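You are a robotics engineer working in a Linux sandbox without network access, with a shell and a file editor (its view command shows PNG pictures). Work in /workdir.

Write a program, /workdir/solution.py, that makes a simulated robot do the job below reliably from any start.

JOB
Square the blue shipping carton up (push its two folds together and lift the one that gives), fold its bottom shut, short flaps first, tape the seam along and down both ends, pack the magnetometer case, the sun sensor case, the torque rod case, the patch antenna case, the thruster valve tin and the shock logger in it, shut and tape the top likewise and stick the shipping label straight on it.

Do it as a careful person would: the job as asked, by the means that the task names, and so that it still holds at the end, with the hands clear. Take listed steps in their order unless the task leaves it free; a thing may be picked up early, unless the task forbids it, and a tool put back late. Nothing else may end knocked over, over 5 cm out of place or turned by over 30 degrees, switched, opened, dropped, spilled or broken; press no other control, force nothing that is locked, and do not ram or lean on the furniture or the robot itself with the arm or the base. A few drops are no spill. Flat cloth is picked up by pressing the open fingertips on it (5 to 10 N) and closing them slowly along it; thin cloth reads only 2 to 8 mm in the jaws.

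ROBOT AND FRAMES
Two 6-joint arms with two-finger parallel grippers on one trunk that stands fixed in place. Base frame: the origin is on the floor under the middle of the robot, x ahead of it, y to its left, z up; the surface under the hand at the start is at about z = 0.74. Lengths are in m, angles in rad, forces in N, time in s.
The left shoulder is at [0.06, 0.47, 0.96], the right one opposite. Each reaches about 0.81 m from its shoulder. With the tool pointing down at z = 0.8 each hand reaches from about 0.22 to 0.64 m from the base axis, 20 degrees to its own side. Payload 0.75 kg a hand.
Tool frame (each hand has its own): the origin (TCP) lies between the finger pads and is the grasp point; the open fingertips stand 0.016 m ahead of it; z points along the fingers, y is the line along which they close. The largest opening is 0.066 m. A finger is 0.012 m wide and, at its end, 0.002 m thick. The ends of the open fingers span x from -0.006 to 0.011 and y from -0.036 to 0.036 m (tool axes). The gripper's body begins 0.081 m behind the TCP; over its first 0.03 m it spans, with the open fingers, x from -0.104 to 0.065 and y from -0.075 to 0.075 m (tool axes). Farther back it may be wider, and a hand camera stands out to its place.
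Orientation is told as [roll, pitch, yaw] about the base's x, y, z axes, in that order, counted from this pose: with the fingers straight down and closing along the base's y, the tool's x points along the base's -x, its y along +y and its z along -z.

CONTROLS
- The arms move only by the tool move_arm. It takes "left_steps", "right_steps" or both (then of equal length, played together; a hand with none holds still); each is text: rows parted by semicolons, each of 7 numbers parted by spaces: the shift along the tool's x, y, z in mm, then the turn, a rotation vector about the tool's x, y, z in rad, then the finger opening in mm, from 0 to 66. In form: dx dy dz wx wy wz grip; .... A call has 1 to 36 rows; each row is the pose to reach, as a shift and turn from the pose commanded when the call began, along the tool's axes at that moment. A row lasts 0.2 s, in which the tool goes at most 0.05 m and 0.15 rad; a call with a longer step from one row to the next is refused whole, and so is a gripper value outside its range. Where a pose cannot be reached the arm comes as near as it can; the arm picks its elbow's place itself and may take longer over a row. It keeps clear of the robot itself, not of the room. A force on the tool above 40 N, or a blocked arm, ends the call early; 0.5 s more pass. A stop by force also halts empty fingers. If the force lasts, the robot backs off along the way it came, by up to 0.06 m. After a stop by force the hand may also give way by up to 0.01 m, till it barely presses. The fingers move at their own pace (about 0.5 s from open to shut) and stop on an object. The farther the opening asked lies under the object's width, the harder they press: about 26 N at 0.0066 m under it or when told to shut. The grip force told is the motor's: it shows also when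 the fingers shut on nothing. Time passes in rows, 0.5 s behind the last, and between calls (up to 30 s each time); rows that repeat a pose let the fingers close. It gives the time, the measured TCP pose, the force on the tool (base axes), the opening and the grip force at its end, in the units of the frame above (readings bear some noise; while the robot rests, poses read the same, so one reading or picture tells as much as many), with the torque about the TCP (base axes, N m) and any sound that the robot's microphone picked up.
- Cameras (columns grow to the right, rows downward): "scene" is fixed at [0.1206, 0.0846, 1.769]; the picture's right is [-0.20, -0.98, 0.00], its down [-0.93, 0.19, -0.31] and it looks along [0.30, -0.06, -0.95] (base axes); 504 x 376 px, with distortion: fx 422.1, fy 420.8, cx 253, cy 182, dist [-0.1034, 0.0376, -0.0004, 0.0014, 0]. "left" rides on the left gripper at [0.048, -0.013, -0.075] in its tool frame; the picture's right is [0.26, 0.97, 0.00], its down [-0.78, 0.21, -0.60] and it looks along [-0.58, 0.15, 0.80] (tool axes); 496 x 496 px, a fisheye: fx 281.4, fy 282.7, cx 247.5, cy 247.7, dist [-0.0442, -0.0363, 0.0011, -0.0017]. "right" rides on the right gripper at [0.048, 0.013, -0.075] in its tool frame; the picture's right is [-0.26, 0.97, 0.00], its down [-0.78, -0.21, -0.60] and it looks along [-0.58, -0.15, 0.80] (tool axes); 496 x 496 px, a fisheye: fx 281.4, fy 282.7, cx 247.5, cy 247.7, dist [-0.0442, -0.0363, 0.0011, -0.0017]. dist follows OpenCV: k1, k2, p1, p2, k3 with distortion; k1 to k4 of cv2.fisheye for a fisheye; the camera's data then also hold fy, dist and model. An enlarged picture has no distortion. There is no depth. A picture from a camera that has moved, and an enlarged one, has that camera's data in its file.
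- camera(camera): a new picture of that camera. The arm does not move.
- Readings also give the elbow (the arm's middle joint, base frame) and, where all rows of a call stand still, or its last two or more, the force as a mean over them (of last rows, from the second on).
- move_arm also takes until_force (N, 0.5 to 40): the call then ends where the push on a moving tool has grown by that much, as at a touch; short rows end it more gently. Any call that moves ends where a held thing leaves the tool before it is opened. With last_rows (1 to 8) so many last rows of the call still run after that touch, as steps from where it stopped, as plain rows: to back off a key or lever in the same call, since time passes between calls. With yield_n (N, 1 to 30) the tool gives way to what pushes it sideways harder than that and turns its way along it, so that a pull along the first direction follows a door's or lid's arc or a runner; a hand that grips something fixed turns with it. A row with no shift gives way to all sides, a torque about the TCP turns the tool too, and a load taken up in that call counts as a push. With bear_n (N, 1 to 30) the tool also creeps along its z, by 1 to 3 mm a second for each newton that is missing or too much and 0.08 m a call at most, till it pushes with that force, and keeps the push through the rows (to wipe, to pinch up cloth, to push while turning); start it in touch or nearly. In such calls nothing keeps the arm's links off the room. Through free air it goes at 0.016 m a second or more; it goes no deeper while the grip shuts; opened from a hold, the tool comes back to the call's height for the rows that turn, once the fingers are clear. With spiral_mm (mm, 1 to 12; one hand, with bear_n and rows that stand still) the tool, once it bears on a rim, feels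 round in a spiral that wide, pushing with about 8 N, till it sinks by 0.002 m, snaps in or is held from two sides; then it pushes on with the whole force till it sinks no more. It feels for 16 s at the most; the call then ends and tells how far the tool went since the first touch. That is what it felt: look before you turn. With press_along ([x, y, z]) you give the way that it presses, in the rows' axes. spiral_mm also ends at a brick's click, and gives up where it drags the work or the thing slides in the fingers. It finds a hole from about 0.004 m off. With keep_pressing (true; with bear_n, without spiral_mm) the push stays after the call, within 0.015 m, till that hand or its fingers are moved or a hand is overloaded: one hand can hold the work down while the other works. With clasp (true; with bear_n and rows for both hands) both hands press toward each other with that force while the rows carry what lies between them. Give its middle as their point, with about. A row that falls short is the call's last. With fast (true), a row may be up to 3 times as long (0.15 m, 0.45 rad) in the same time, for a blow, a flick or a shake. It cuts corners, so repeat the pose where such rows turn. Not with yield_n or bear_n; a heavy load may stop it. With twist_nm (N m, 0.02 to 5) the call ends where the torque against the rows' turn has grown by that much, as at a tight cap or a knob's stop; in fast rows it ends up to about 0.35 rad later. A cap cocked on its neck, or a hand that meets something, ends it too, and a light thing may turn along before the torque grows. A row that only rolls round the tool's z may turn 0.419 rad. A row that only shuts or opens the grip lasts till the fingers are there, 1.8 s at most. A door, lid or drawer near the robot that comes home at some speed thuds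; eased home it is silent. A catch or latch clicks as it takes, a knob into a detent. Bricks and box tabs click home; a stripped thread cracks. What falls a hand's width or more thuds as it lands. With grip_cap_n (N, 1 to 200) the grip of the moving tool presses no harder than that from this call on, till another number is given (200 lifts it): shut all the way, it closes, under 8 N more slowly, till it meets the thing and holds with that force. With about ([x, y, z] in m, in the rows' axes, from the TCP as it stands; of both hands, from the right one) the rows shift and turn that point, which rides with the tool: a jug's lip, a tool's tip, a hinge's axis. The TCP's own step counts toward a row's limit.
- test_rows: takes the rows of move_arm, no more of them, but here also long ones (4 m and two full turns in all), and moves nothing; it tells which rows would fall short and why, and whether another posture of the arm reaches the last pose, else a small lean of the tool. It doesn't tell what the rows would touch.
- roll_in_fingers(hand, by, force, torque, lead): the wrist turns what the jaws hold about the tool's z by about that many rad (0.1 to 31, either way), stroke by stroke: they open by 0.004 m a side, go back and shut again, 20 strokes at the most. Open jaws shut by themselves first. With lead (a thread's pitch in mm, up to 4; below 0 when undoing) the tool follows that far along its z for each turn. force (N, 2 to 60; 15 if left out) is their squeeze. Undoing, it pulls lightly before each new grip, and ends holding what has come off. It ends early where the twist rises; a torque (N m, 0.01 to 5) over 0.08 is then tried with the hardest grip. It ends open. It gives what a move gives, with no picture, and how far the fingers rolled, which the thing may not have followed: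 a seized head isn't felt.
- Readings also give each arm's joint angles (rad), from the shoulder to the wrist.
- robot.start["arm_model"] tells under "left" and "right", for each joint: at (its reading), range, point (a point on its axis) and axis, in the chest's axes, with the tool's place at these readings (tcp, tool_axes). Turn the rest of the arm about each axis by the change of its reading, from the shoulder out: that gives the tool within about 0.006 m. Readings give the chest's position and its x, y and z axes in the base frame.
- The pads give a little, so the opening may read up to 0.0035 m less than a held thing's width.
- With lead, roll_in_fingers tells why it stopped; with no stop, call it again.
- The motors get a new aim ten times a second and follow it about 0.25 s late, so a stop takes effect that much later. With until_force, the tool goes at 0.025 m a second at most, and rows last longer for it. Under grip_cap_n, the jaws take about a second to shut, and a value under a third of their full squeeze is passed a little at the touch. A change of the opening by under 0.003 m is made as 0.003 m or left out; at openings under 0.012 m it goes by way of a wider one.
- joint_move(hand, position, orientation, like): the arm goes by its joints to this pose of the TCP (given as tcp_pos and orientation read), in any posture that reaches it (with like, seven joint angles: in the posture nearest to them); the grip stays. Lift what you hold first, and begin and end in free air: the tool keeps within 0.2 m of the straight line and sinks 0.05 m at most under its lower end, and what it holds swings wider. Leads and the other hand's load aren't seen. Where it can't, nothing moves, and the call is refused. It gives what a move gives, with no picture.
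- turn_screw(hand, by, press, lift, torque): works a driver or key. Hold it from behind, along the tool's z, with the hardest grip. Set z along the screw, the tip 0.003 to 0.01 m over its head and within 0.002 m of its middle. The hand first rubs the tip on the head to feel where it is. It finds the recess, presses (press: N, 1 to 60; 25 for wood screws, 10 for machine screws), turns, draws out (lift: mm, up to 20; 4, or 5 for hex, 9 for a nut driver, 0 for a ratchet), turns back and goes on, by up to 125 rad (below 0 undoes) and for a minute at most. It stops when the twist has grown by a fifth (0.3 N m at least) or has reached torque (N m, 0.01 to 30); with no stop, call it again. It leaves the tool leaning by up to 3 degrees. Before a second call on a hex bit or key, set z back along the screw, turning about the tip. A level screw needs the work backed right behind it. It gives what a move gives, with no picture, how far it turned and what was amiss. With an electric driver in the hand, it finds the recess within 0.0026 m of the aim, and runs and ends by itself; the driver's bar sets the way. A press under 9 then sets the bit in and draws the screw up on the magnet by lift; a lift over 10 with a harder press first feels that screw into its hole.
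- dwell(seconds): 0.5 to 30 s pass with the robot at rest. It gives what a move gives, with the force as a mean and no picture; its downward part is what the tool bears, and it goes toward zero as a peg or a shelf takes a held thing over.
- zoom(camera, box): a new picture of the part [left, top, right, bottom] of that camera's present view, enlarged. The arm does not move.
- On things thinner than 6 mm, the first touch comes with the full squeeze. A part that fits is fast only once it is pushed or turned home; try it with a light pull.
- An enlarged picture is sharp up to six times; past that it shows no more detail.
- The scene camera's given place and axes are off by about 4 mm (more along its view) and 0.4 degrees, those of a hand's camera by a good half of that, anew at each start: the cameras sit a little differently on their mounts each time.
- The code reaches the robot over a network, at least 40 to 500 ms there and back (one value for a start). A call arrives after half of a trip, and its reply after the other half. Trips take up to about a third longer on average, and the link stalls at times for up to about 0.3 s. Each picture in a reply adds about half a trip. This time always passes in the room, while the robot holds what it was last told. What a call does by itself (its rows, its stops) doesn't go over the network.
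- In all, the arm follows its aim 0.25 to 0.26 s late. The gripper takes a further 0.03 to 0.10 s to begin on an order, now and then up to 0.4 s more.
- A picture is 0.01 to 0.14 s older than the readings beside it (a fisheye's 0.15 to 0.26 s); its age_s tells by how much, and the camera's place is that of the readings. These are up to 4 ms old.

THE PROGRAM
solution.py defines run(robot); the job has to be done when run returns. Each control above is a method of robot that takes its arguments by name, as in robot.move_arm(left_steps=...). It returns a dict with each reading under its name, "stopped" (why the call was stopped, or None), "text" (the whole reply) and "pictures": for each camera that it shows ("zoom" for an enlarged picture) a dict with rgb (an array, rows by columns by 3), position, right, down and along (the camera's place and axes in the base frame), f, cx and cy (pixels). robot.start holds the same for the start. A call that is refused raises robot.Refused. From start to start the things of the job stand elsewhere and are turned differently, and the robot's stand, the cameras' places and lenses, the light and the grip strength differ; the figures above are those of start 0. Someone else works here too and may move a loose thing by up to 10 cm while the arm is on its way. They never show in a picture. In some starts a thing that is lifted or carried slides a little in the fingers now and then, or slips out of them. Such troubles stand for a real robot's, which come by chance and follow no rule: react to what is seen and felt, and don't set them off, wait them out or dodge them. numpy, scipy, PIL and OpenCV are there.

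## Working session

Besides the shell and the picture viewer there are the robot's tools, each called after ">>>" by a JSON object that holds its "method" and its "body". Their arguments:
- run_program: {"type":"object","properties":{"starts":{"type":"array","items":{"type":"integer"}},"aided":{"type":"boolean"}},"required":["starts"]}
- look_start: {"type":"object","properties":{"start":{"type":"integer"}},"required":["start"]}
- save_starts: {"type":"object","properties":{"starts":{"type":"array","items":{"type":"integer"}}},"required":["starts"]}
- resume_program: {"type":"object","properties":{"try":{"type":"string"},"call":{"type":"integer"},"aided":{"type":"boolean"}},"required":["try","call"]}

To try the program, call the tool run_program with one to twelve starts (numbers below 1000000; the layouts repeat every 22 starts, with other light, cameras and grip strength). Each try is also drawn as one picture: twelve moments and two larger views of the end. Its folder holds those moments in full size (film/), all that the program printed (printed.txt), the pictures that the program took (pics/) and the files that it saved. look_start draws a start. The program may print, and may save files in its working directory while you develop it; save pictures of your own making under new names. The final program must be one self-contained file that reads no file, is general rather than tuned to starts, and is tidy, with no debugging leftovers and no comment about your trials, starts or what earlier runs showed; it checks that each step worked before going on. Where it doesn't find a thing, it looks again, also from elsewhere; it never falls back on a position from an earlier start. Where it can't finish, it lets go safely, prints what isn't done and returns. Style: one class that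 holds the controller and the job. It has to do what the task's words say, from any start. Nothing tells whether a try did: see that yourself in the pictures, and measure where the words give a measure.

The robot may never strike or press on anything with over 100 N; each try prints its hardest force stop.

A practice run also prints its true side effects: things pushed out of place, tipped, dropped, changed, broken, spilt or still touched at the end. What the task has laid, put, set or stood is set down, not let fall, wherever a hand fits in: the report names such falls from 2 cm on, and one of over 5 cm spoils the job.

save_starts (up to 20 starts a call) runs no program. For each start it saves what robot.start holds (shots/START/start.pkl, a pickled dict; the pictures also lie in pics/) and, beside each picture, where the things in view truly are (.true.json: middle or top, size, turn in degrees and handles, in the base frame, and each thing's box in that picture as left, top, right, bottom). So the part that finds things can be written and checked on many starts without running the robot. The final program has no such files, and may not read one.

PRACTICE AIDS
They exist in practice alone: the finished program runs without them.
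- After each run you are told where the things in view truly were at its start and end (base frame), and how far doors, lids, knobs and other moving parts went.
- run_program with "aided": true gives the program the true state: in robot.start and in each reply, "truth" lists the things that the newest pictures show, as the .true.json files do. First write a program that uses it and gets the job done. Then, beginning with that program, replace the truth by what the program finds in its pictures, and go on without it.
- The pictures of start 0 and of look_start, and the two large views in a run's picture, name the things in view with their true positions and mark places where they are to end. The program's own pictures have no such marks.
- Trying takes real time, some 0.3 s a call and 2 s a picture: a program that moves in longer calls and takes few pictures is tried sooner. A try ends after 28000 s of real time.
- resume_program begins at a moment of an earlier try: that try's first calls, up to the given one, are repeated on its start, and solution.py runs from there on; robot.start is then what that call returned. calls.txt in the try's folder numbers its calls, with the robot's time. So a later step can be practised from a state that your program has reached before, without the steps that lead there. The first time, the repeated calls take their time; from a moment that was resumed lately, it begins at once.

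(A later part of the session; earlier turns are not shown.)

>>> {"method": "run_program", "body": {"starts": [0,3,5,9], "aided": true}}

```text
start 0: the program ran to its end; ended at 294 s after 173 calls; force stops 0; side effects: none; picture: runs/055_start0/film.png
truly, at the start (base frame, m): blue shipping carton middle [0.391, -0.018, 0.742], turned -96.0 degrees; magnetometer case middle [0.532, 0.235, 0.754], turned -41.0 degrees; blue shipping carton inside top [0.346, -0.013, 0.828], turned -96.0 degrees; sun sensor case middle [0.585, 0.082, 0.753], turned 87.0 degrees; torque rod case middle [0.401, 0.359, 0.754], turned -23.0 degrees; patch antenna case middle [0.442, 0.157, 0.751], turned 100.0 degrees; thruster valve tin middle [0.304, 0.316, 0.756], turned 8.0 degrees; shock logger middle [0.334, 0.212, 0.75], turned 44.0 degrees; shipping label middle [0.658, -0.363, 0.815], turned -92.0 degrees; blue shipping carton left wall middle [0.394, 0.017, 0.749], turned to 2.0 degrees (shut 90.0, open 0.0); blue shipping carton left top flap middle [0.484, 0.008, 0.749], turned to 0.0 degrees (shut 90.0, open 0.0); blue shipping carton left bottom flap middle [0.305, 0.026, 0.749], turned to 0.0 degrees (shut 90.0, open 0.0); blue shipping carton back bottom flap middle [0.28, -0.177, 0.752], turned to 0.0 degrees (shut 90.0, open 0.0); blue shipping carton front bottom flap middle [0.297, -0.008, 0.742], turned to 0.0 degrees (shut 90.0, open 0.0); blue shipping carton back wall middle [0.374, -0.187, 0.752], turned to 178.0 degrees (shut 90.0, open 0.0); blue shipping carton front top flap middle [0.484, -0.027, 0.742], turned to 0.0 degrees (shut 90.0, open 0.0)
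truly, at the end (base frame, m): blue shipping carton middle [0.426, -0.284, 0.783], turned -106.0 degrees; magnetometer case middle [0.532, 0.235, 0.754], turned -41.0 degrees; sun sensor case middle [0.585, 0.082, 0.753], turned 87.0 degrees; torque rod case middle [0.401, 0.359, 0.754], turned -23.0 degrees; patch antenna case middle [0.442, 0.145, 0.751], turned 101.0 degrees; thruster valve tin middle [0.304, 0.316, 0.756], turned 8.0 degrees; shock logger middle [0.324, 0.221, 0.75], turned 48.0 degrees; shipping label middle [0.658, -0.363, 0.815], turned -92.0 degrees; blue shipping carton right bottom flap middle [0.31, -0.351, 0.905], turned to 0.0 degrees (shut 90.0, open 0.0); blue shipping carton left bottom flap middle [0.375, -0.13, 0.825], turned to -0.0 degrees (shut 90.0, open 0.0); blue shipping carton left wall middle [0.461, -0.155, 0.828], turned to 83.2 degrees (shut 90.0, open 0.0); blue shipping carton right wall middle [0.396, -0.375, 0.908], turned to 83.2 degrees (shut 90.0, open 0.0); blue shipping carton back bottom flap middle [0.341, -0.22, 0.949], turned to 0.0 degrees (shut 90.0, open 0.0); blue shipping carton back wall middle [0.431, -0.246, 0.952], turned to 96.8 degrees (shut 90.0, open 0.0); leaflet middle [0.754, 0.019, 0.873], turned -85.0 degrees; blue shipping carton left top flap middle [0.548, -0.179, 0.831], turned to -0.0 degrees (shut 90.0, open 0.0)
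truly, parts that move: blue shipping carton left wall turns from 90 (shut) to 0 (open) degrees: 2 at the start, 2 to 132.9 on the way, 83.2 at the end; blue shipping carton left top flap turns from 90 (shut) to 0 (open) degrees: 0 at the start, 0 to 0 on the way, -0 at the end; blue shipping carton left bottom flap turns from 90 (shut) to 0 (open) degrees: 0 at the start, 0 to 0 on the way, -0 at the end; blue shipping carton back bottom flap turns from 90 (shut) to 0 (open) degrees: 0 at the start, 0 to 0 on the way, 0 at the end; blue shipping carton front bottom flap turns from 90 (shut) to 0 (open) degrees: 0 at the start, 0 to 1.3 on the way, 1.3 at the end; blue shipping carton back wall turns from 90 (shut) to 0 (open) degrees: 178 at the start, 45 to 178 on the way, 96.8 at the end; blue shipping carton front top flap turns from 90 (shut) to 0 (open) degrees: 0 at the start, 0 to 1.2 on the way, 1 at the end; blue shipping carton back top flap turns from 90 (shut) to 0 (open) degrees: 0 at the start, 0 to 0 on the way, 0 at the end

start 3: the program ran to its end; ended at 186 s after 94 calls; force stops 0; side effects: ship carton left is still touched; picture: runs/055_start3/film.png
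truly, at the start (base frame, m): magnetometer case middle [0.64, 0.16, 0.754], turned -96.0 degrees; blue shipping carton inside top [0.425, 0.005, 0.828], turned -90.0 degrees; sun sensor case middle [0.371, 0.182, 0.753], turned 133.0 degrees; torque rod case middle [0.575, 0.305, 0.754], turned 88.0 degrees; patch antenna case middle [0.5, 0.313, 0.751], turned -145.0 degrees; thruster valve tin middle [0.651, 0.271, 0.756], turned 103.0 degrees; shock logger middle [0.383, 0.393, 0.75], turned -32.0 degrees; shipping label middle [0.735, -0.4, 0.815], turned -90.0 degrees; blue shipping carton back bottom flap middle [0.376, -0.165, 0.752], turned to 0.0 degrees (shut 90.0, open 0.0); blue shipping carton front bottom flap middle [0.376, 0.005, 0.742], turned to 0.0 degrees (shut 90.0, open 0.0); blue shipping carton left bottom flap middle [0.38, 0.04, 0.749], turned to 0.0 degrees (shut 90.0, open 0.0); blue shipping carton back wall middle [0.47, -0.165, 0.752], turned to 178.0 degrees (shut 90.0, open 0.0); blue shipping carton left wall middle [0.47, 0.04, 0.749], turned to 2.0 degrees (shut 90.0, open 0.0); blue shipping carton left top flap middle [0.56, 0.04, 0.749], turned to 0.0 degrees (shut 90.0, open 0.0); blue shipping carton back top flap middle [0.564, -0.165, 0.752], turned to 0.0 degrees (shut 90.0, open 0.0); blue shipping carton front top flap middle [0.564, 0.005, 0.742], turned to 0.0 degrees (shut 90.0, open 0.0)
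truly, at the end (base frame, m): magnetometer case middle [0.64, 0.16, 0.754], turned -96.0 degrees; blue shipping carton inside top [0.426, 0.08, 0.828], turned -90.0 degrees; sun sensor case middle [0.364, 0.241, 0.753], turned 161.0 degrees; torque rod case middle [0.575, 0.305, 0.754], turned 88.0 degrees; patch antenna case middle [0.5, 0.313, 0.751], turned -145.0 degrees; thruster valve tin middle [0.651, 0.271, 0.756], turned 103.0 degrees; shock logger middle [0.383, 0.393, 0.75], turned -32.0 degrees; shipping label middle [0.735, -0.4, 0.815], turned -90.0 degrees; blue shipping carton left wall middle [0.47, 0.116, 0.749], turned to 2.0 degrees (shut 90.0, open 0.0); blue shipping carton left bottom flap middle [0.38, 0.115, 0.749], turned to 0.0 degrees (shut 90.0, open 0.0); blue shipping carton left top flap middle [0.56, 0.116, 0.749], turned to 0.0 degrees (shut 90.0, open 0.0); blue shipping carton front bottom flap middle [0.376, 0.08, 0.742], turned to 0.0 degrees (shut 90.0, open 0.0); blue shipping carton front top flap middle [0.564, 0.081, 0.742], turned to 0.0 degrees (shut 90.0, open 0.0); blue shipping carton back wall middle [0.472, -0.089, 0.752], turned to 178.0 degrees (shut 90.0, open 0.0); blue shipping carton back bottom flap middle [0.378, -0.09, 0.752], turned to 0.0 degrees (shut 90.0, open 0.0); blue shipping carton back top flap middle [0.565, -0.089, 0.752], turned to 0.0 degrees (shut 90.0, open 0.0)
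truly, parts that move: blue shipping carton back bottom flap turns from 90 (shut) to 0 (open) degrees: 0 at the start, 0 to 0 on the way, 0 at the end; blue shipping carton front bottom flap turns from 90 (shut) to 0 (open) degrees: 0 at the start, 0 to 0 on the way, 0 at the end; blue shipping carton left bottom flap turns from 90 (shut) to 0 (open) degrees: 0 at the start, 0 to 0 on the way, 0 at the end; blue shipping carton back wall turns from 90 (shut) to 0 (open) degrees: 178 at the start, 178 to 178 on the way, 178 at the end; blue shipping carton left wall turns from 90 (shut) to 0 (open) degrees: 2 at the start, 2 to 2 on the way, 2 at the end; blue shipping carton left top flap turns from 90 (shut) to 0 (open) degrees: 0 at the start, 0 to 0 on the way, 0 at the end; blue shipping carton back top flap turns from 90 (shut) to 0 (open) degrees: 0 at the start, 0 to 0 on the way, 0 at the end; blue shipping carton front top flap turns from 90 (shut) to 0 (open) degrees: 0 at the start, 0 to 0 on the way, 0 at the end

start 5: the program ran to its end; ended at 219 s after 98 calls; force stops 2, the hardest at 42 N; side effects: none; picture: runs/055_start5/film.png
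truly, at the start (base frame, m): blue shipping carton middle [0.358, 0.023, 0.742], turned -89.0 degrees; magnetometer case middle [0.479, 0.206, 0.754], turned -82.0 degrees; blue shipping carton inside top [0.314, 0.022, 0.828], turned -89.0 degrees; sun sensor case middle [0.447, 0.36, 0.753], turned 106.0 degrees; torque rod case middle [0.589, 0.177, 0.754], turned -20.0 degrees; patch antenna case middle [0.486, 0.456, 0.751], turned 139.0 degrees; thruster valve tin middle [0.39, 0.237, 0.756], turned 4.0 degrees; shock logger middle [0.347, 0.336, 0.75], turned 145.0 degrees; shipping label middle [0.727, -0.324, 0.815], turned -91.0 degrees; blue shipping carton back wall middle [0.362, -0.147, 0.752], turned to 178.0 degrees (shut 90.0, open 0.0); blue shipping carton back bottom flap middle [0.268, -0.149, 0.752], turned to 0.0 degrees (shut 90.0, open 0.0); blue shipping carton left wall middle [0.357, 0.058, 0.749], turned to 2.0 degrees (shut 90.0, open 0.0); blue shipping carton front bottom flap middle [0.264, 0.021, 0.742], turned to 0.0 degrees (shut 90.0, open 0.0); blue shipping carton back top flap middle [0.456, -0.145, 0.752], turned to 0.0 degrees (shut 90.0, open 0.0); blue shipping carton left bottom flap middle [0.267, 0.056, 0.749], turned to 0.0 degrees (shut 90.0, open 0.0); blue shipping carton front top flap middle [0.452, 0.025, 0.742], turned to 0.0 degrees (shut 90.0, open 0.0)
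truly, at the end (base frame, m): blue shipping carton middle [0.395, 0.062, 0.742], turned -85.0 degrees; magnetometer case middle [0.48, 0.228, 0.754], turned -85.0 degrees; blue shipping carton inside top [0.351, 0.058, 0.828], turned -85.0 degrees; sun sensor case middle [0.447, 0.36, 0.753], turned 106.0 degrees; torque rod case middle [0.589, 0.177, 0.754], turned -20.0 degrees; patch antenna case middle [0.486, 0.456, 0.751], turned 139.0 degrees; thruster valve tin middle [0.413, 0.209, 0.756], turned 1.0 degrees; shock logger middle [0.347, 0.336, 0.75], turned 145.0 degrees; shipping label middle [0.727, -0.324, 0.815], turned -91.0 degrees; blue shipping carton left top flap middle [0.479, 0.125, 0.799], turned to 0.3 degrees (shut 90.0, open 0.0)
truly, parts that move: blue shipping carton back wall turns from 90 (shut) to 0 (open) degrees: 178 at the start, 50.8 to 178 on the way, 140.5 at the end; blue shipping carton back bottom flap turns from 90 (shut) to 0 (open) degrees: 0 at the start, 0 to 0.5 on the way, 0.4 at the end; blue shipping carton left wall turns from 90 (shut) to 0 (open) degrees: 2 at the start, 2 to 129.2 on the way, 39.5 at the end; blue shipping carton front bottom flap turns from 90 (shut) to 0 (open) degrees: 0 at the start, -0.3 to 1 on the way, 1 at the end; blue shipping carton back top flap turns from 90 (shut) to 0 (open) degrees: 0 at the start, 0 to 0.5 on the way, 0.4 at the end; blue shipping carton left bottom flap turns from 90 (shut) to 0 (open) degrees: 0 at the start, 0 to 0.4 on the way, 0.2 at the end; blue shipping carton front top flap turns from 90 (shut) to 0 (open) degrees: 0 at the start, -0.3 to 0.6 on the way, 0.6 at the end; blue shipping carton left top flap turns from 90 (shut) to 0 (open) degrees: 0 at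 the start, 0 to 0.4 on the way, 0.3 at the end

start 9: the program ran to its end; ended at 200 s after 95 calls; force stops 2, the hardest at 43 N; side effects: none; picture: runs/055_start9/film.png
truly, at the start (base frame, m): blue shipping carton middle [0.349, -0.078, 0.742], turned -73.0 degrees; magnetometer case middle [0.572, -0.044, 0.754], turned -29.0 degrees; blue shipping carton inside top [0.306, -0.091, 0.828], turned -73.0 degrees; sun sensor case middle [0.438, 0.152, 0.753], turned 23.0 degrees; torque rod case middle [0.387, 0.322, 0.754], turned -88.0 degrees; patch antenna case middle [0.525, 0.33, 0.751], turned 83.0 degrees; thruster valve tin middle [0.591, 0.186, 0.756], turned 72.0 degrees; shock logger middle [0.433, 0.23, 0.75], turned 7.0 degrees; shipping label middle [0.687, -0.4, 0.815], turned -109.0 degrees; blue shipping carton left bottom flap middle [0.252, -0.07, 0.749], turned to 0.0 degrees (shut 90.0, open 0.0); blue shipping carton front bottom flap middle [0.259, -0.105, 0.742], turned to 0.0 degrees (shut 90.0, open 0.0); blue shipping carton left wall middle [0.338, -0.044, 0.749], turned to 2.0 degrees (shut 90.0, open 0.0); blue shipping carton left top flap middle [0.425, -0.019, 0.749], turned to 0.0 degrees (shut 90.0, open 0.0); blue shipping carton back bottom flap middle [0.307, -0.268, 0.752], turned to 0.0 degrees (shut 90.0, open 0.0); blue shipping carton front top flap middle [0.438, -0.051, 0.742], turned to 0.0 degrees (shut 90.0, open 0.0); blue shipping carton back wall middle [0.397, -0.241, 0.752], turned to 178.0 degrees (shut 90.0, open 0.0)
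truly, at the end (base frame, m): blue shipping carton middle [0.347, -0.031, 0.742], turned -70.0 degrees; magnetometer case middle [0.572, -0.044, 0.754], turned -29.0 degrees; blue shipping carton inside top [0.305, -0.045, 0.828], turned -70.0 degrees; sun sensor case middle [0.438, 0.152, 0.753], turned 23.0 degrees; torque rod case middle [0.387, 0.322, 0.754], turned -88.0 degrees; patch antenna case middle [0.525, 0.33, 0.751], turned 83.0 degrees; thruster valve tin middle [0.591, 0.186, 0.756], turned 72.0 degrees; shock logger middle [0.433, 0.23, 0.75], turned 7.0 degrees; shipping label middle [0.687, -0.4, 0.815], turned -109.0 degrees; blue shipping carton left wall middle [0.335, 0.003, 0.749], turned to 2.0 degrees (shut 90.0, open 0.0); blue shipping carton left bottom flap middle [0.25, -0.028, 0.749], turned to 0.1 degrees (shut 90.0, open 0.0); blue shipping carton left top flap middle [0.42, 0.033, 0.749], turned to 0.1 degrees (shut 90.0, open 0.0); blue shipping carton front bottom flap middle [0.258, -0.062, 0.742], turned to 0.1 degrees (shut 90.0, open 0.0); blue shipping carton front top flap middle [0.435, 0.001, 0.742], turned to 0.2 degrees (shut 90.0, open 0.0); blue shipping carton back bottom flap middle [0.315, -0.222, 0.751], turned to 0.3 degrees (shut 90.0, open 0.0); blue shipping carton back wall middle [0.404, -0.191, 0.752], turned to 178.0 degrees (shut 90.0, open 0.0)
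truly, parts that move: blue shipping carton left bottom flap turns from 90 (shut) to 0 (open) degrees: 0 at the start, 0 to 0.3 on the way, 0.1 at the end; blue shipping carton front bottom flap turns from 90 (shut) to 0 (open) degrees: 0 at the start, 0 to 0.1 on the way, 0.1 at the end; blue shipping carton left wall turns from 90 (shut) to 0 (open) degrees: 2 at the start, 2 to 2.1 on the way, 2 at the end; blue shipping carton left top flap turns from 90 (shut) to 0 (open) degrees: 0 at the start, 0 to 0.3 on the way, 0.1 at the end; blue shipping carton back bottom flap turns from 90 (shut) to 0 (open) degrees: 0 at the start, 0 to 0.5 on the way, 0.3 at the end; blue shipping carton front top flap turns from 90 (shut) to 0 (open) degrees: 0 at the start, 0 to 0.2 on the way, 0.2 at the end; blue shipping carton back wall turns from 90 (shut) to 0 (open) degrees: 178 at the start, 177.9 to 178 on the way, 178 at the end; blue shipping carton back top flap turns from 90 (shut) to 0 (open) degrees: 0 at the start, 0 to 0.4 on the way, 0.2 at the end
```

```bash
cd /workdir/runs; cut -c1-170 055_start3/log.txt; echo; cut -c1-170 055_start0/log.txt | sed -n '18,200p'
```

```text
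== survey
  [4] fit carton scene 1.00 [ 0.476 -0.074  0.74 ] 89.8 [2. 0. 0. 0. 0.] 
  [7] fit magnetometer scene 0.71 [0.646 0.165 0.754] 83.3  
  [8] fit sun scene 0.92 [0.376 0.189 0.753] 132.8  
  [9] fit torque scene 0.87 [0.581 0.314 0.754] 87.8  
  [10] fit patch scene 0.71 [0.505 0.324 0.751] 125.3  
  [11] fit thruster scene 0.97 [0.656 0.278 0.756] 4.7  
  [12] fit shock scene 0.96 [0.389 0.404 0.75 ] 148.9  
  [14] fit tape scene 0.71 [ 0.49  -0.409  0.769] 4.5  
  [15] fit shipping scene 0.99 [ 0.737 -0.393  0.815] -0.3  
 truth ([0.47, 0.005, 0.742], -90.0, 0) bbf=0 fbf=0 lbf=0 bw=178 lw=2 ltf=0 btf=0 ftf=0 gun None
== calibrate
  [18] fit carton left 1.02 [ 0.473 -0.073  0.74 ] 89.7 [2. 0. 0. 0. 0.] [ 1.2  0.5  0.3  0.3 -0.1  0.5]
  [21] fit carton left 1.00 [ 0.472 -0.072  0.74 ] 89.8 [2. 0. 0. 0. 0.] [ 1.1  0.4  0.1  0.5 -0.4  0.2]
  [24] fit carton left 1.01 [ 0.471 -0.074  0.74 ] 89.9 [2. 0. 0. 0. 0.] [ 0.9  0.3  0.3  0.2 -0.3 -0.2]
  [27] fit carton left 0.99 [ 0.471 -0.073  0.74 ] 89.9 [2. 0. 0. 0. 0.] [ 0.7  0.4  0.6  0.3 -0.4 -0.3]
  [31] fit carton right 1.01 [ 0.471 -0.073  0.74 ] 89.9 [2. 0. 0. 0. 0.] [ 0.  -0.2 -0.2  1.8 -0.9  1.8]
  [34] fit carton right 0.99 [ 0.471 -0.074  0.74 ] 90.0 [2. 0. 0. 0. 0.] [ 0.1 -0.2 -0.3  2.  -0.3  1.9]
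  [37] fit carton right 1.00 [ 0.471 -0.074  0.74 ] 90.0 [2. 0. 0. 0. 0.] [ 0.2 -0.2 -0.2  1.7 -0.5  1.9]
  [40] fit carton right 1.01 [ 0.471 -0.074  0.74 ] 89.9 [2. 0. 0. 0. 0.] [ 0.2 -0.3 -0.3  1.8 -0.4  1.9]
 truth ([0.47, 0.005, 0.742], -90.0, 0) bbf=0 fbf=0 lbf=0 bw=178 lw=2 ltf=0 btf=0 ftf=0 gun ([0.488, -0.418, 0.769], 5.0, 0)
== errs
   err magnetom [1. 4.]   err sun sens [1. 6.]   err torque r [2. 5.]   err patch an [1. 7.]   err thruster [1. 4.]   err shock lo [2. 7.]   err tape gun [1. 6.]   err sh
 truth ([0.47, 0.005, 0.742], -90.0, 0) bbf=0 fbf=0 lbf=0 bw=178 lw=2 ltf=0 btf=0 ftf=0 gun ([0.488, -0.418, 0.769], 5.0, 0)
== >cal
checkpoint cal call 41
== square_up
  easiest reach the folds (0, 25) {'left': array([-0.5,  0.7,  1.5, -0.5,  0.8, -0.2])}
  easiest reach the folds (0, 10) {'right': array([0.3, 0.5, 1.7, 0.2, 0.8, 0.2])}
  [45] fit carton left 0.97 [ 0.468 -0.074  0.74 ] 90.5 [2. 0. 0. 0. 0.] [ 0.9  0.4  0.5  0.5 -0.5 -0.4]
  [47] fit carton right 1.00 [ 0.47  -0.075  0.74 ] 90.0 [2. 0. 0. 0. 0.] [ 0.3 -0.2 -0.3  1.8 -0.3  1.6]
[48] t=81 mv | l [0.474 0.138 0.747] e[ 4 -5 12] F[-5  3  2] g0.0 | r [ 0.472 -0.289  0.746] e[3 4 7] F[ 2 -1  2] g0.0
[49] t=82 mv | l [0.474 0.116 0.747] e[ 5 -4 12] F[-6  4  2] g0.0 | r [ 0.474 -0.264  0.748] e[ 4  5 10] F[-6 -4  2] g0.0
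[51] t=92 mv | l [0.473 0.115 0.745] e[ 3 -3 10] F[ 0 -1  1] g0.0 | r [ 0.471 -0.09   0.914] e[ 1  1 13] F[ -9 -10  -2] g0.0
[52] t=96 mv | l [0.472 0.115 0.744] e[ 2 -2  9] F[0 0 2] g0.0 | r [ 0.468 -0.287  0.92 ] e[-1  2  7] F[6 2 0] g0.0
  [55] fit carton right 0.62 [ 0.477 -0.057  0.74 ] 89.9 [48. -0. -0.  0.  0.] [ 0.2 -0.3 -0.3  1.8 -0.4  1.8]
  [55] fit carton right 0.61 [ 0.474 -0.05   0.74 ] 90.1 [30.  0. -0.  0.  0.] [ 0.1 -0.2 -0.2  1.6 -0.3  1.7]
  [55] fit carton right 1.00 [ 0.471 -0.055  0.74 ] 90.0 [ 3. -0.  0.  0.  0.] [ 0.1 -0.2 -0.3  1.7 -0.3  1.7]
  easiest reach the folds (0, 25) {'left': array([-0.5,  0.6,  1.6, -0.6,  0.8, -0.1])}
  easiest reach the folds (0, 18) {'right': array([0.3, 0.5, 1.7, 0.4, 0.8, 0. ])}
  [59] fit carton left 0.91 [ 0.47  -0.058  0.74 ] 90.8 [3. 0. 0. 0. 0.] [ 0.9  0.3  0.4  0.3 -0.4 -0.3]
  [61] fit carton right 1.02 [ 0.471 -0.057  0.74 ] 90.0 [ 2.  0. -0.  1.  0.] [ 0.1 -0.3 -0.3  1.7  0.   1.4]
[62] t=112 mv | l [0.475 0.157 0.746] e[ 4 -5 11] F[-6  4  2] g0.0 | r [ 0.473 -0.273  0.749] e[2 3 7] F[-4 -1  3] g0.0
[63] t=113 mv | l [0.475 0.129 0.747] e[ 4 -4 12] F[-6  3  1] g0.0 | r [ 0.477 -0.242  0.75 ] e[ 6  5 10] F[-5 -3  2] g0.0
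[64] t=120 mv | l [0.473 0.115 0.746] e[ 3 -3 11] F[ 1 -1  3] g0.0 | r [ 0.474 -0.086  0.914] e[ 3  3 14] F[-7 -8 -2] g0.0
[65] t=125 mv | l [0.473 0.115 0.746] e[ 3 -2 11] F[1 0 4] g0.0 | r [ 0.471 -0.288  0.919] e[0 2 6] F[ 6  3 -1] g0.0
  [68] fit carton right 0.58 [ 0.476 -0.044  0.74 ] 90.4 [48.  0. -0.  0.  0.] [ 0.1 -0.3 -0.3  1.8 -0.2  1.7]
  [68] fit carton right 0.63 [ 0.472 -0.036  0.74 ] 90.9 [27.  0. -0. -1.  0.] [ 0.  -0.2 -0.2  1.6 -0.1  1.6]
  [68] fit carton right 1.00 [ 0.47  -0.035  0.74 ] 90.5 [ 3. -0. -0.  0.  0.] [ 0.  -0.3 -0.3  1.6 -0.2  1.6]
  easiest reach the folds (0, 25) {'left': array([-0.4,  0.6,  1.7, -0.6,  0.8, -0.1])}
  easiest reach the folds (0, 18) {'right': array([0.3, 0.5, 1.7, 0.4, 0.8, 0.1])}
  [72] fit carton left 0.94 [ 0.468 -0.035  0.74 ] 91.2 [ 3.  0. -0.  0.  0.] [ 0.9  0.4  0.3  0.3 -0.3 -0.4]
  [74] fit carton right 1.00 [ 0.469 -0.035  0.74 ] 90.3 [ 3.  0. -0.  1.  0.] [ 0.  -0.3 -0.3  1.7  0.   1.4]
[75] t=140 mv | l [0.474 0.177 0.745] e[ 6 -6 10] F[-3  2  2] g0.0 | r [ 0.472 -0.25   0.75 ] e[2 4 8] F[-2  0  2] g0.0
[76] t=142 mv | l [0.473 0.147 0.746] e[ 5 -4 11] F[-7  4  1] g0.0 | r [ 0.473 -0.218  0.75 ] e[4 4 9] F[-6 -3  1] g0.0
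[77] t=148 mv | l [0.471 0.115 0.747] e[ 2 -3 12] F[-1  0  3] g0.0 | r [ 0.471 -0.086  0.913] e[ 1  3 13] F[ -9 -10  -3] g0.0
[78] t=153 mv | l [0.471 0.115 0.746] e[ 3 -3 11] F[-1  0  4] g0.0 | r [ 0.469 -0.288  0.92 ] e[-1  2  7] F[6 1 0] g0.0
  [81] fit carton right 0.57 [ 0.475 -0.036  0.74 ] 90.7 [49.  0. -0.  0. -0.] [ 0.1 -0.3 -0.4  1.8 -0.2  1.7]
  [81] fit carton right 0.57 [ 0.475 -0.037  0.74 ] 90.6 [49. -0.  0.  0. -0.] [ 0.  -0.3 -0.3  1.8 -0.1  1.7]
  [81] fit carton right 0.97 [ 0.469 -0.017  0.74 ] 90.7 [ 3. -0.  0.  0.  0.] [-0.  -0.3 -0.3  1.7 -0.1  1.6]
  easiest reach the folds (0, 25) {'left': array([-0.4,  0.6,  1.7, -0.6,  0.8, -0. ])}
  easiest reach the folds (0, 18) {'right': array([0.4, 0.6, 1.7, 0.4, 0.8, 0.1])}
  [85] fit carton left 0.93 [ 0.468 -0.018  0.74 ] 90.8 [3. 0. 0. 0. 0.] [ 0.8  0.4  0.2  0.4 -0.3 -0.3]
  [87] fit carton right 1.02 [ 0.468 -0.017  0.74 ] 90.5 [2. 0. 0. 0. 0.] [-0.  -0.3 -0.3  1.7  0.2  1.3]
[88] t=168 mv | l [0.472 0.197 0.745] e[ 5 -4 10] F[-5  3  2] g0.0 | r [ 0.472 -0.231  0.748] e[1 5 6] F[-3 -1  2] g0.0
[89] t=170 mv | l [0.471 0.163 0.745] e[ 5 -4 10] F[-5  4  1] g0.0 | r [ 0.474 -0.197  0.751] e[ 4  5 11] F[-6 -3  1] g0.0
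[90] t=177 mv | l [0.472 0.114 0.747] e[ 5 -3 12] F[-5  1  3] g0.0 | r [ 0.471 -0.088  0.913] e[ 2  1 13] F[-10 -10  -3] g0.0
[91] t=182 mv | l [0.472 0.114 0.747] e[ 5 -4 12] F[-3  1  3] g0.0 | r [ 0.471 -0.289  0.92 ] e[0 1 7] F[6 3 0] g0.0
  [94] fit carton right 0.63 [ 0.476 -0.028  0.74 ] 90.6 [50.  0. -0.  0. -0.] [ 0.  -0.3 -0.3  1.8 -0.1  1.6]
  [94] fit carton right 0.54 [ 0.476 -0.053  0.74 ] 90.6 [55. -0. -0.  0.  0.] [-0.  -0.2 -0.3  1.7 -0.   1.5]
  [94] fit carton right 0.74 [ 0.468 -0.02   0.74 ] 90.7 [ 2.  0. -0. -0.  0.] [-0.1 -0.2 -0.2  1.6  0.1  1.5]
  [94] fit carton right 0.65 [ 0.469 -0.062  0.74 ] 90.7 [2. 0. 0. 0. 0.] [-0.  -0.2 -0.2  1.7  0.1  1.5]
Traceback (most recent call last):
  File "solution.py", line 1108, in stages
    elif isinstance(step, str): getattr(s, step)(); s.told()
                                ~~~~~~~~~~~~~~~~^^
  File "solution.py", line 969, in square_up
    raise Failed("the carton doesn't stay square")
<run_path>.Failed: the carton doesn't stay square

[94] t=186 end | l [0.472 0.114 0.747] e[ 5 -4 12] F[-2  2  4] g0.0 | r [ 0.404 -0.135  1.013] e[ 1  0 10] F[4 4 1] g0.0

  [60] fit patch scene 0.28 [0.7   0.126 0.751] 74.7  
  [61] fit patch scene 0.91 [0.443 0.156 0.751] 99.4  
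  [62] fit thruster scene 0.93 [0.305 0.317 0.756] -0.0  
  [63] fit shock scene 0.95 [0.334 0.214 0.75 ] 42.9  
  [65] fit tape scene 0.69 [ 0.413 -0.403  0.769] 26.4  
  [66] fit shipping scene 0.94 [ 0.654 -0.363  0.815] -2.0  
 truth ([0.391, -0.018, 0.742], -96.0, 0) lw=2 ltf=0 lbf=0 bbf=0 fbf=0 bw=178 ftf=0 btf=0 gun ([0.417, -0.404, 0.769], 27.0, 0)
== calibrate
  [69] fit carton left 1.00 [ 0.378 -0.1    0.741] 84.0 [2. 0. 0. 0. 0.] [ 0.3  0.2 -0.4 -0.6  1.6  0.4]
  [72] fit carton left 1.01 [ 0.379 -0.101  0.741] 83.9 [2. 0. 0. 0. 0.] [ 0.6  0.2 -0.5 -1.   1.5  0.7]
  [75] fit carton left 1.01 [ 0.377 -0.102  0.741] 84.1 [2. 0. 0. 0. 0.] [ 0.2  0.2 -0.4 -1.1  1.7  0. ]
  [78] fit carton left 1.00 [ 0.376 -0.102  0.741] 84.2 [2. 0. 0. 0. 0.] [ 0.1  0.3 -0.3 -0.8  1.5 -0.1]
  [82] fit carton right 1.00 [ 0.376 -0.102  0.741] 84.2 [2. 0. 0. 0. 0.] [-0.5  0.   0.1  1.7  0.9  1.6]
  [85] fit carton right 1.00 [ 0.376 -0.102  0.741] 84.2 [2. 0. 0. 0. 0.] [-0.4 -0.1 -0.1  1.6  1.2  2.2]
  [88] fit carton right 0.99 [ 0.375 -0.103  0.741] 84.1 [2. 0. 0. 0. 0.] [ 0.3 -0.1 -0.3  1.4  1.4  2.7]
  [91] fit carton right 1.02 [ 0.376 -0.102  0.741] 84.2 [2. 0. 0. 0. 0.] [ 0.2  0.1 -0.2  1.   1.6  2.4]
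 truth ([0.391, -0.018, 0.742], -96.0, 0) lw=2 ltf=0 lbf=0 bbf=0 fbf=0 bw=178 ftf=0 btf=0 gun ([0.417, -0.404, 0.769], 27.0, 0)
== errs
   err magnetom [ 9. -6.]   err sun sens [-5. -1.]   err torque r [-4.  1.]   err patch an [-5.  0.]   err thruster [-5.  0.]   err shock lo [-5.  1.]   err tape gun [-6.
 truth ([0.391, -0.018, 0.742], -96.0, 0) lw=2 ltf=0 lbf=0 bbf=0 fbf=0 bw=178 ftf=0 btf=0 gun ([0.417, -0.404, 0.769], 27.0, 0)
== >cal
checkpoint cal call 92
== square_up
  easiest reach the folds (0.035, 25) {'left': array([-0.7,  0.5,  1.9, -0.6,  0.6, -0.1])}
  easiest reach the folds (0.02, 25) {'right': array([ 0.2,  0.2,  2.4,  0.9,  0.6, -0.4])}
  [96] fit carton left 0.99 [ 0.377 -0.103  0.74 ] 84.4 [2. 0. 0. 0. 0.] [ 0.1  0.2 -0.3 -1.   1.8 -0.1]
  [98] fit carton right 0.98 [ 0.376 -0.102  0.74 ] 84.2 [2. 0. 0. 0. 0.] [ 0.2  0.2 -0.3  1.   1.5  2.4]
[99] t=137 mv | l [0.369 0.114 0.746] e[ 6 -5 11] F[-3  2  2] g0.0 | r [ 0.339 -0.311  0.744] e[5 6 5] F[-2 -2  3] g0.0
[100] t=138 mv | l [0.372 0.107 0.743] e[11 11  8] F[-7 27 11] g0.0 | r [ 0.343 -0.301  0.743] e[ 7 -7  4] F[-12 -28  17] g0.0
[102] t=148 mv | l [0.366 0.102 0.744] e[ 4 -1  9] F[2 0 2] g0.0 | r [ 0.359 -0.107  0.911] e[ 4 -1 11] F[-5 -9  0] g0.0
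[103] t=153 mv | l [0.365 0.102 0.745] e[ 4 -1 10] F[2 0 8] g0.0 | r [ 0.335 -0.301  0.917] e[-1  2  3] F[5 2 0] g0.0
  [106] fit carton right 0.34 [ 0.383 -0.068  0.74 ] 84.0 [57. -0.  0.  0.  0.] [ 0.2  0.1 -0.4  1.1  1.4  2.5]
  [106] fit carton right 1.01 [ 0.369 -0.091  0.74 ] 84.3 [34. -0.  0.  0.  0.] [ 0.2  0.1 -0.4  1.1  1.4  2.5]
  easiest reach the folds (0.02, 18) {'left': array([-0.7,  0.5,  1.8, -0.4,  0.7, -0.4])}
  easiest reach the folds (0, 25) {'right': array([ 0.3, -0. ,  2.2,  0.6,  0.8,  0. ])}
  [110] fit carton left 1.00 [ 0.371 -0.091  0.74 ] 84.0 [34.  0.  0.  0.  0.] [ 0.1  0.2 -0.2 -0.9  1.7  0. ]
  [112] fit carton right 0.92 [ 0.37  -0.091  0.74 ] 83.6 [34. -0.  0.  0.  1.] [ 0.3  0.1 -0.4  1.2  1.6  2.4]
[113] t=170 mv | l [0.377 0.112 0.744] e[ 5 -2  9] F[-4  5  2] g0.0 | r [ 0.348 -0.288  0.84 ] e[1 4 5] F[1 0 2] g0.0
[114] t=172 mv | l [0.382 0.103 0.745] e[13 17 10] F[-10  32  17] g0.0 | r [ 0.361 -0.281  0.829] e[ 11 -13  10] F[-11 -34  19] g0.0
[115] t=178 mv | l [0.375 0.098 0.744] e[ 4 -1  9] F[1 0 2] g0.0 | r [ 0.37  -0.108  0.911] e[ 2 -1 11] F[ -7 -10  -1] g0.0
[116] t=184 mv | l [0.375 0.098 0.744] e[ 4 -1  9] F[0 2 7] g0.0 | r [ 0.345 -0.307  0.918] e[-1  2  4] F[ 5  2 -1] g0.0
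  [119] fit carton right 0.55 [ 0.373 -0.045  0.74 ] 84.5 [39. -0.  0.  0.  0.] [ 0.2  0.  -0.5  1.2  1.3  2.6]
  [119] fit carton right 0.99 [ 0.368 -0.089  0.74 ] 84.7 [38. -0. -0.  0.  0.] [ 0.2  0.1 -0.5  1.2  1.4  2.5]
[121] t=200 mv | l [0.377 0.1   0.744] e[6 1 9] F[2 4 7] g0.0 | r [ 0.369 -0.101  0.899] e[ 2  4 14] F[-2 -4  3] g39.2
[122] t=202 mv | l [0.383 0.216 0.842] e[ 1 -2  7] F[ 4 -2 -3] g0.0 | r [ 0.369 -0.1    0.899] e[ 3  5 14] F[-4 -3  4] g38.9
[124] t=210 mv | l [0.148 0.611 1.041] e[-3  0 -2] F[0 3 2] g0.0 | r [ 0.376 -0.023  0.861] e[ 2  5 15] F[-4 -5  1] g45.4
[125] t=215 mv | l [0.148 0.611 1.041] e[-3  0 -2] F[0 2 1] g0.0 | r [ 0.357 -0.196  0.946] e[-1  1  6] F[ 4  2 -1] g32.2
  [127] fit carton scene 0.98 [ 0.378 -0.037  0.74 ] 84.6 [73.  0. -0. -1.  0.] 
[129] t=227 mv | l [0.404 0.102 0.755] e[12 -5 20] F[-4  5 11] g0.0 | r [ 0.15  -0.613  1.044] e[-1 -2  0] F[ 1 -2  0] g32.2
[131] t=234 mv | l [0.406 0.102 0.755] e[14 -5 20] F[ 0  4 10] g0.0 | r [ 0.378 -0.084  0.917] e[ 5 11 32] F[-2  0 14] g35.3
[132] t=237 mv | l [0.404 0.225 0.843] e[ 1 -2  8] F[ 4 -3 -4] g0.0 | r [ 0.378 -0.083  0.913] e[ 5 11 29] F[-1  1 13] g35.6
[134] t=244 mv | l [0.149 0.611 1.041] e[-1 -1 -2] F[2 2 2] g0.0 | r [ 0.385 -0.011  0.872] e[ 4  6 26] F[-6 -8 11] g44.8
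[135] t=249 mv | l [0.149 0.61  1.041] e[-2 -1 -3] F[2 2 1] g0.0 | r [ 0.364 -0.185  0.946] e[0 1 5] F[ 5  2 -2] g31.4
  [137] fit carton scene 0.03 [ 0.387 -0.03   0.74 ] 83.0 [84.  0.  0.  0.  0.] 
  [137] fit carton scene 0.03 [ 0.378 -0.029  0.74 ] 88.7 [72.  0.  0.  0.  0.] 
  [137] fit carton scene 0.06 [ 0.36  -0.057  0.74 ] 81.6 [48.  0.  0.  0.  0.] 
  [139] fit carton scene 0.17 [ 0.446 -0.212  0.74 ] 78.1 [87.  0.  0. -0.  0.] 
  [144] fit carton scene 0.18 [ 0.445 -0.215  0.74 ] 78.3 [91.  0.  0. -1. -0.] 
  [151] fit carton scene 0.40 [ 0.432 -0.279  0.74 ] 76.3 [91.  0. -0. -0.  0.] 
  [152] fit carton scene 0.23 [ 0.522 -0.304  0.74 ] 73.4 [91.  0.  0.  0. -1.] 
  [153] fit carton scene 0.21 [ 0.439 -0.245  0.74 ] 78.0 [85.  0.  0. -0. -0.] 
  [154] fit carton scene 0.11 [0.82  0.067 0.74 ] 106.2 [85.  0.  0. -0.  0.] 
  [159] fit carton right 0.06 [ 0.383 -0.19   0.74 ] 76.9 [83.  0.  0.  0. -0.] [ 0.2  0.1 -0.5  1.   1.4  2.5]
  [164] fit carton right 0.38 [ 0.364 -0.225  0.74 ] 76.0 [84.  0.  0.  0.  0.] [ 0.2  0.1 -0.5  1.2  1.5  2.5]
  [166] fit carton right 0.08 [ 0.582 -0.221  0.74 ] 89.1 [90.  0.  0. -0.  0.] [ 0.2  0.1 -0.5  1.1  1.4  2.5]
Traceback (most recent call last):
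  File "solution.py", line 1108, in stages
    elif isinstance(step, str): getattr(s, step)(); s.told()
                                ~~~~~~~~~~~~~~~~^^
  File "solution.py", line 966, in square_up
    self.overbend()
    ~~~~~~~~~~~~~^^
  File "solution.py", line 1041, in overbend
    self.see_lying(foot, u, (86, 70, 50), (SCENE,))
    ~~~~~~~~~~~~~~^^^^^^^^^^^^^^^^^^^^^^^^^^^^^^^^^
  File "solution.py", line 958, in see_lying
    self.find(CARTON, around(foot, 0.2))
    ~~~~~~~~~^^^^^^^^^^^^^^^^^^^^^^^^^^^
  File "solution.py", line 869, in find
    raise Failed(f"the {name} is nowhere to be seen")
<run_path>.Failed: the carton is nowhere to be seen

[173] t=294 end | l [0.46  0.111 1.053] e[ 2  3 13] F[-7  7 -4] g0.0 | r [ 0.148 -0.61   1.037] e[-2  1 -6] F[ 1 -2  0] g31.4
```

View /workdir/runs/055_start0/film.png

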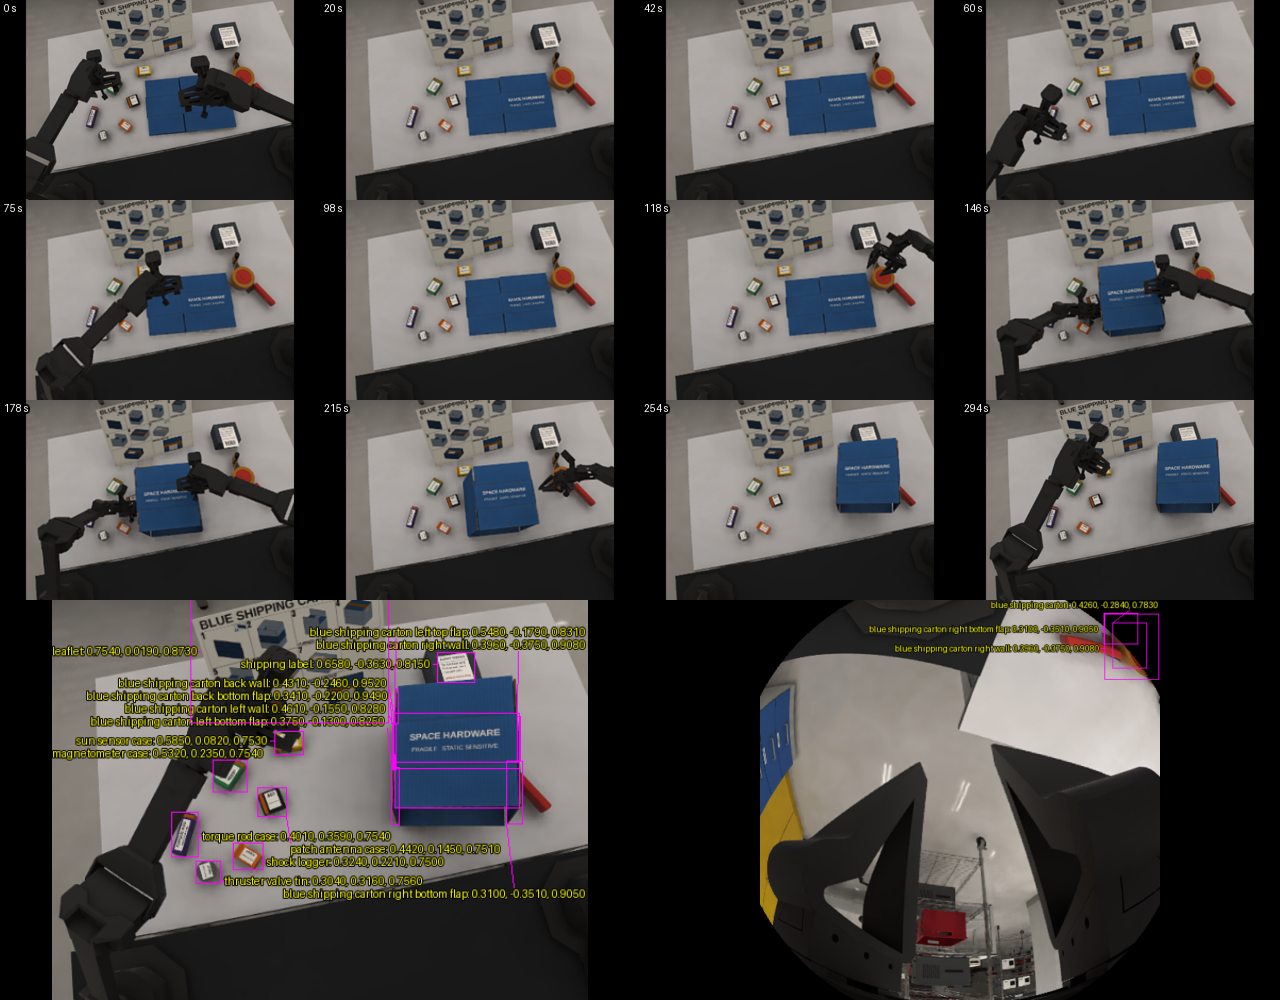

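```bash
cd /workdir; grep -n -A22 "^def drag\|^def sag\|^def chain\|^COMPL\|^def weight" runs/048_start2/solution.py | cut -c1-190 | head -90; grep -n "e\[" runs/054_start*/log.txt | head -20 | cut -c1-170
```

```text
112:COMPLIANCE = vec(0, 0.0049, 0.0105, 0, 0, 0)
113-NO_LOAD = (0, (0, 0, 0))
114-
115-
116:def chain(hand, q):
117-    """The fingertip pose, and a point on and the axis of each joint."""
118-    R, frames = np.eye(3), []
119-    for angle, axis in zip(q, np.eye(3)[[2, 1, 1, 2, 1, 2]]):
120-        R = R @ rot(axis * angle)
121-        frames.append((R, R @ axis))
122-    elbow = SHOULDER[hand] + frames[1][0] @ UPPER_ARM
123-    wrist = elbow + frames[2][0][:, 2] * FOREARM
124-    points = np.array([SHOULDER[hand], SHOULDER[hand], elbow, wrist, wrist, wrist])
125-    return pose(wrist + R[:, 2] * HAND, R), points, np.array([axis for _, axis in frames])
126-
127-
128-def forward(hand, q):
129-    return chain(hand, q)[0]
130-
131-
132-def joint_room(q):
133-    return min((q - JOINT_LOW).min(), (JOINT_HIGH - q).min())
134-
135-
136-def solve(hand, T, near=None):
137-    """Joint angles for a fingertip pose, nearest to the ones given, or None if it is out of reach."""
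138-    w = T[:3, 3] - T[:3, 2] * HAND - SHOULDER[hand]
--
156:def drag(hand, q, side, load):
157-    """How far each motor's aim has to lead its joint to bear the arm's weight and a load, and to beat friction."""
158-    T, points, axes = chain(hand, q)
159-    masses = (((points[1] + points[2]) / 2, 1.2, 2), ((points[2] + points[3]) / 2, 0.9, 3), (points[3], 0.5, 4),
160-              (apply(T, (-0.01, 0, 0.08 - HAND)), 0.9, 6))
161-    weight = sum((np.cross(at - points, -9.81 * mass * UP) * axes).sum(1) * (np.arange(6) < borne_by)
162-                 for at, mass, borne_by in masses)
163-    carried = (np.cross(apply(T, load[1]) - points, -9.81 * load[0] * UP) * axes).sum(1)
164-    friction = vec(4.2, 10 + 0.85 * abs(weight[1]) + 2.5 * abs(carried[1]), 11.3, 6, 6, 6)
165-    return (friction * side - vec(0, 2.45, 0.85, 12, 10, 0) * weight) / 1000 - COMPLIANCE * carried
166-
167-
168-# What is calibrated on the way: the joints' zero points, then each camera's shift and turn on its mount.
169-OFFSETS = {LEFT: slice(0, 6), RIGHT: slice(6, 12)}
170-MOUNTS = {LEFT: slice(12, 18), RIGHT: slice(18, 24), "scene": slice(24, 30)}
171-PRIOR = vec(*[0.015, 0.012, 0.012, 0.045, 0.04, 0.04] * 2, *([0.0015] * 3 + [0.003] * 3) * 2,
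172-            0.003, 0.003, 0.006, 0.005, 0.005, 0.005)
173-
174-
175-class Packer:
176-    """The controller and the job."""
177-
178-    def __init__(self, robot):
runs/054_start13/log.txt:11:[63] t=109  | l [0.146 0.609 1.036] e[-4 -1 -6] F[ 1  1 -1] g65.9 | r [ 0.149 -0.612  1.04 ] e[-2 -1 -3] F[ 2 -2  2] g65.9
runs/054_start17/log.txt:11:[63] t=93  | l [0.145 0.609 1.038] e[-5 -1 -4] F[1 1 0] g65.9 | r [ 0.15  -0.612  1.041] e[ 0 -1 -2] F[ 2 -2  1] g65.9
runs/054_start9/log.txt:11:[63] t=98  | l [0.146 0.609 1.038] e[-4 -2 -5] F[ 0  2 -1] g65.9 | r [ 0.15  -0.61   1.039] e[-1  1 -4] F[ 3 -3  3] g65.9
```

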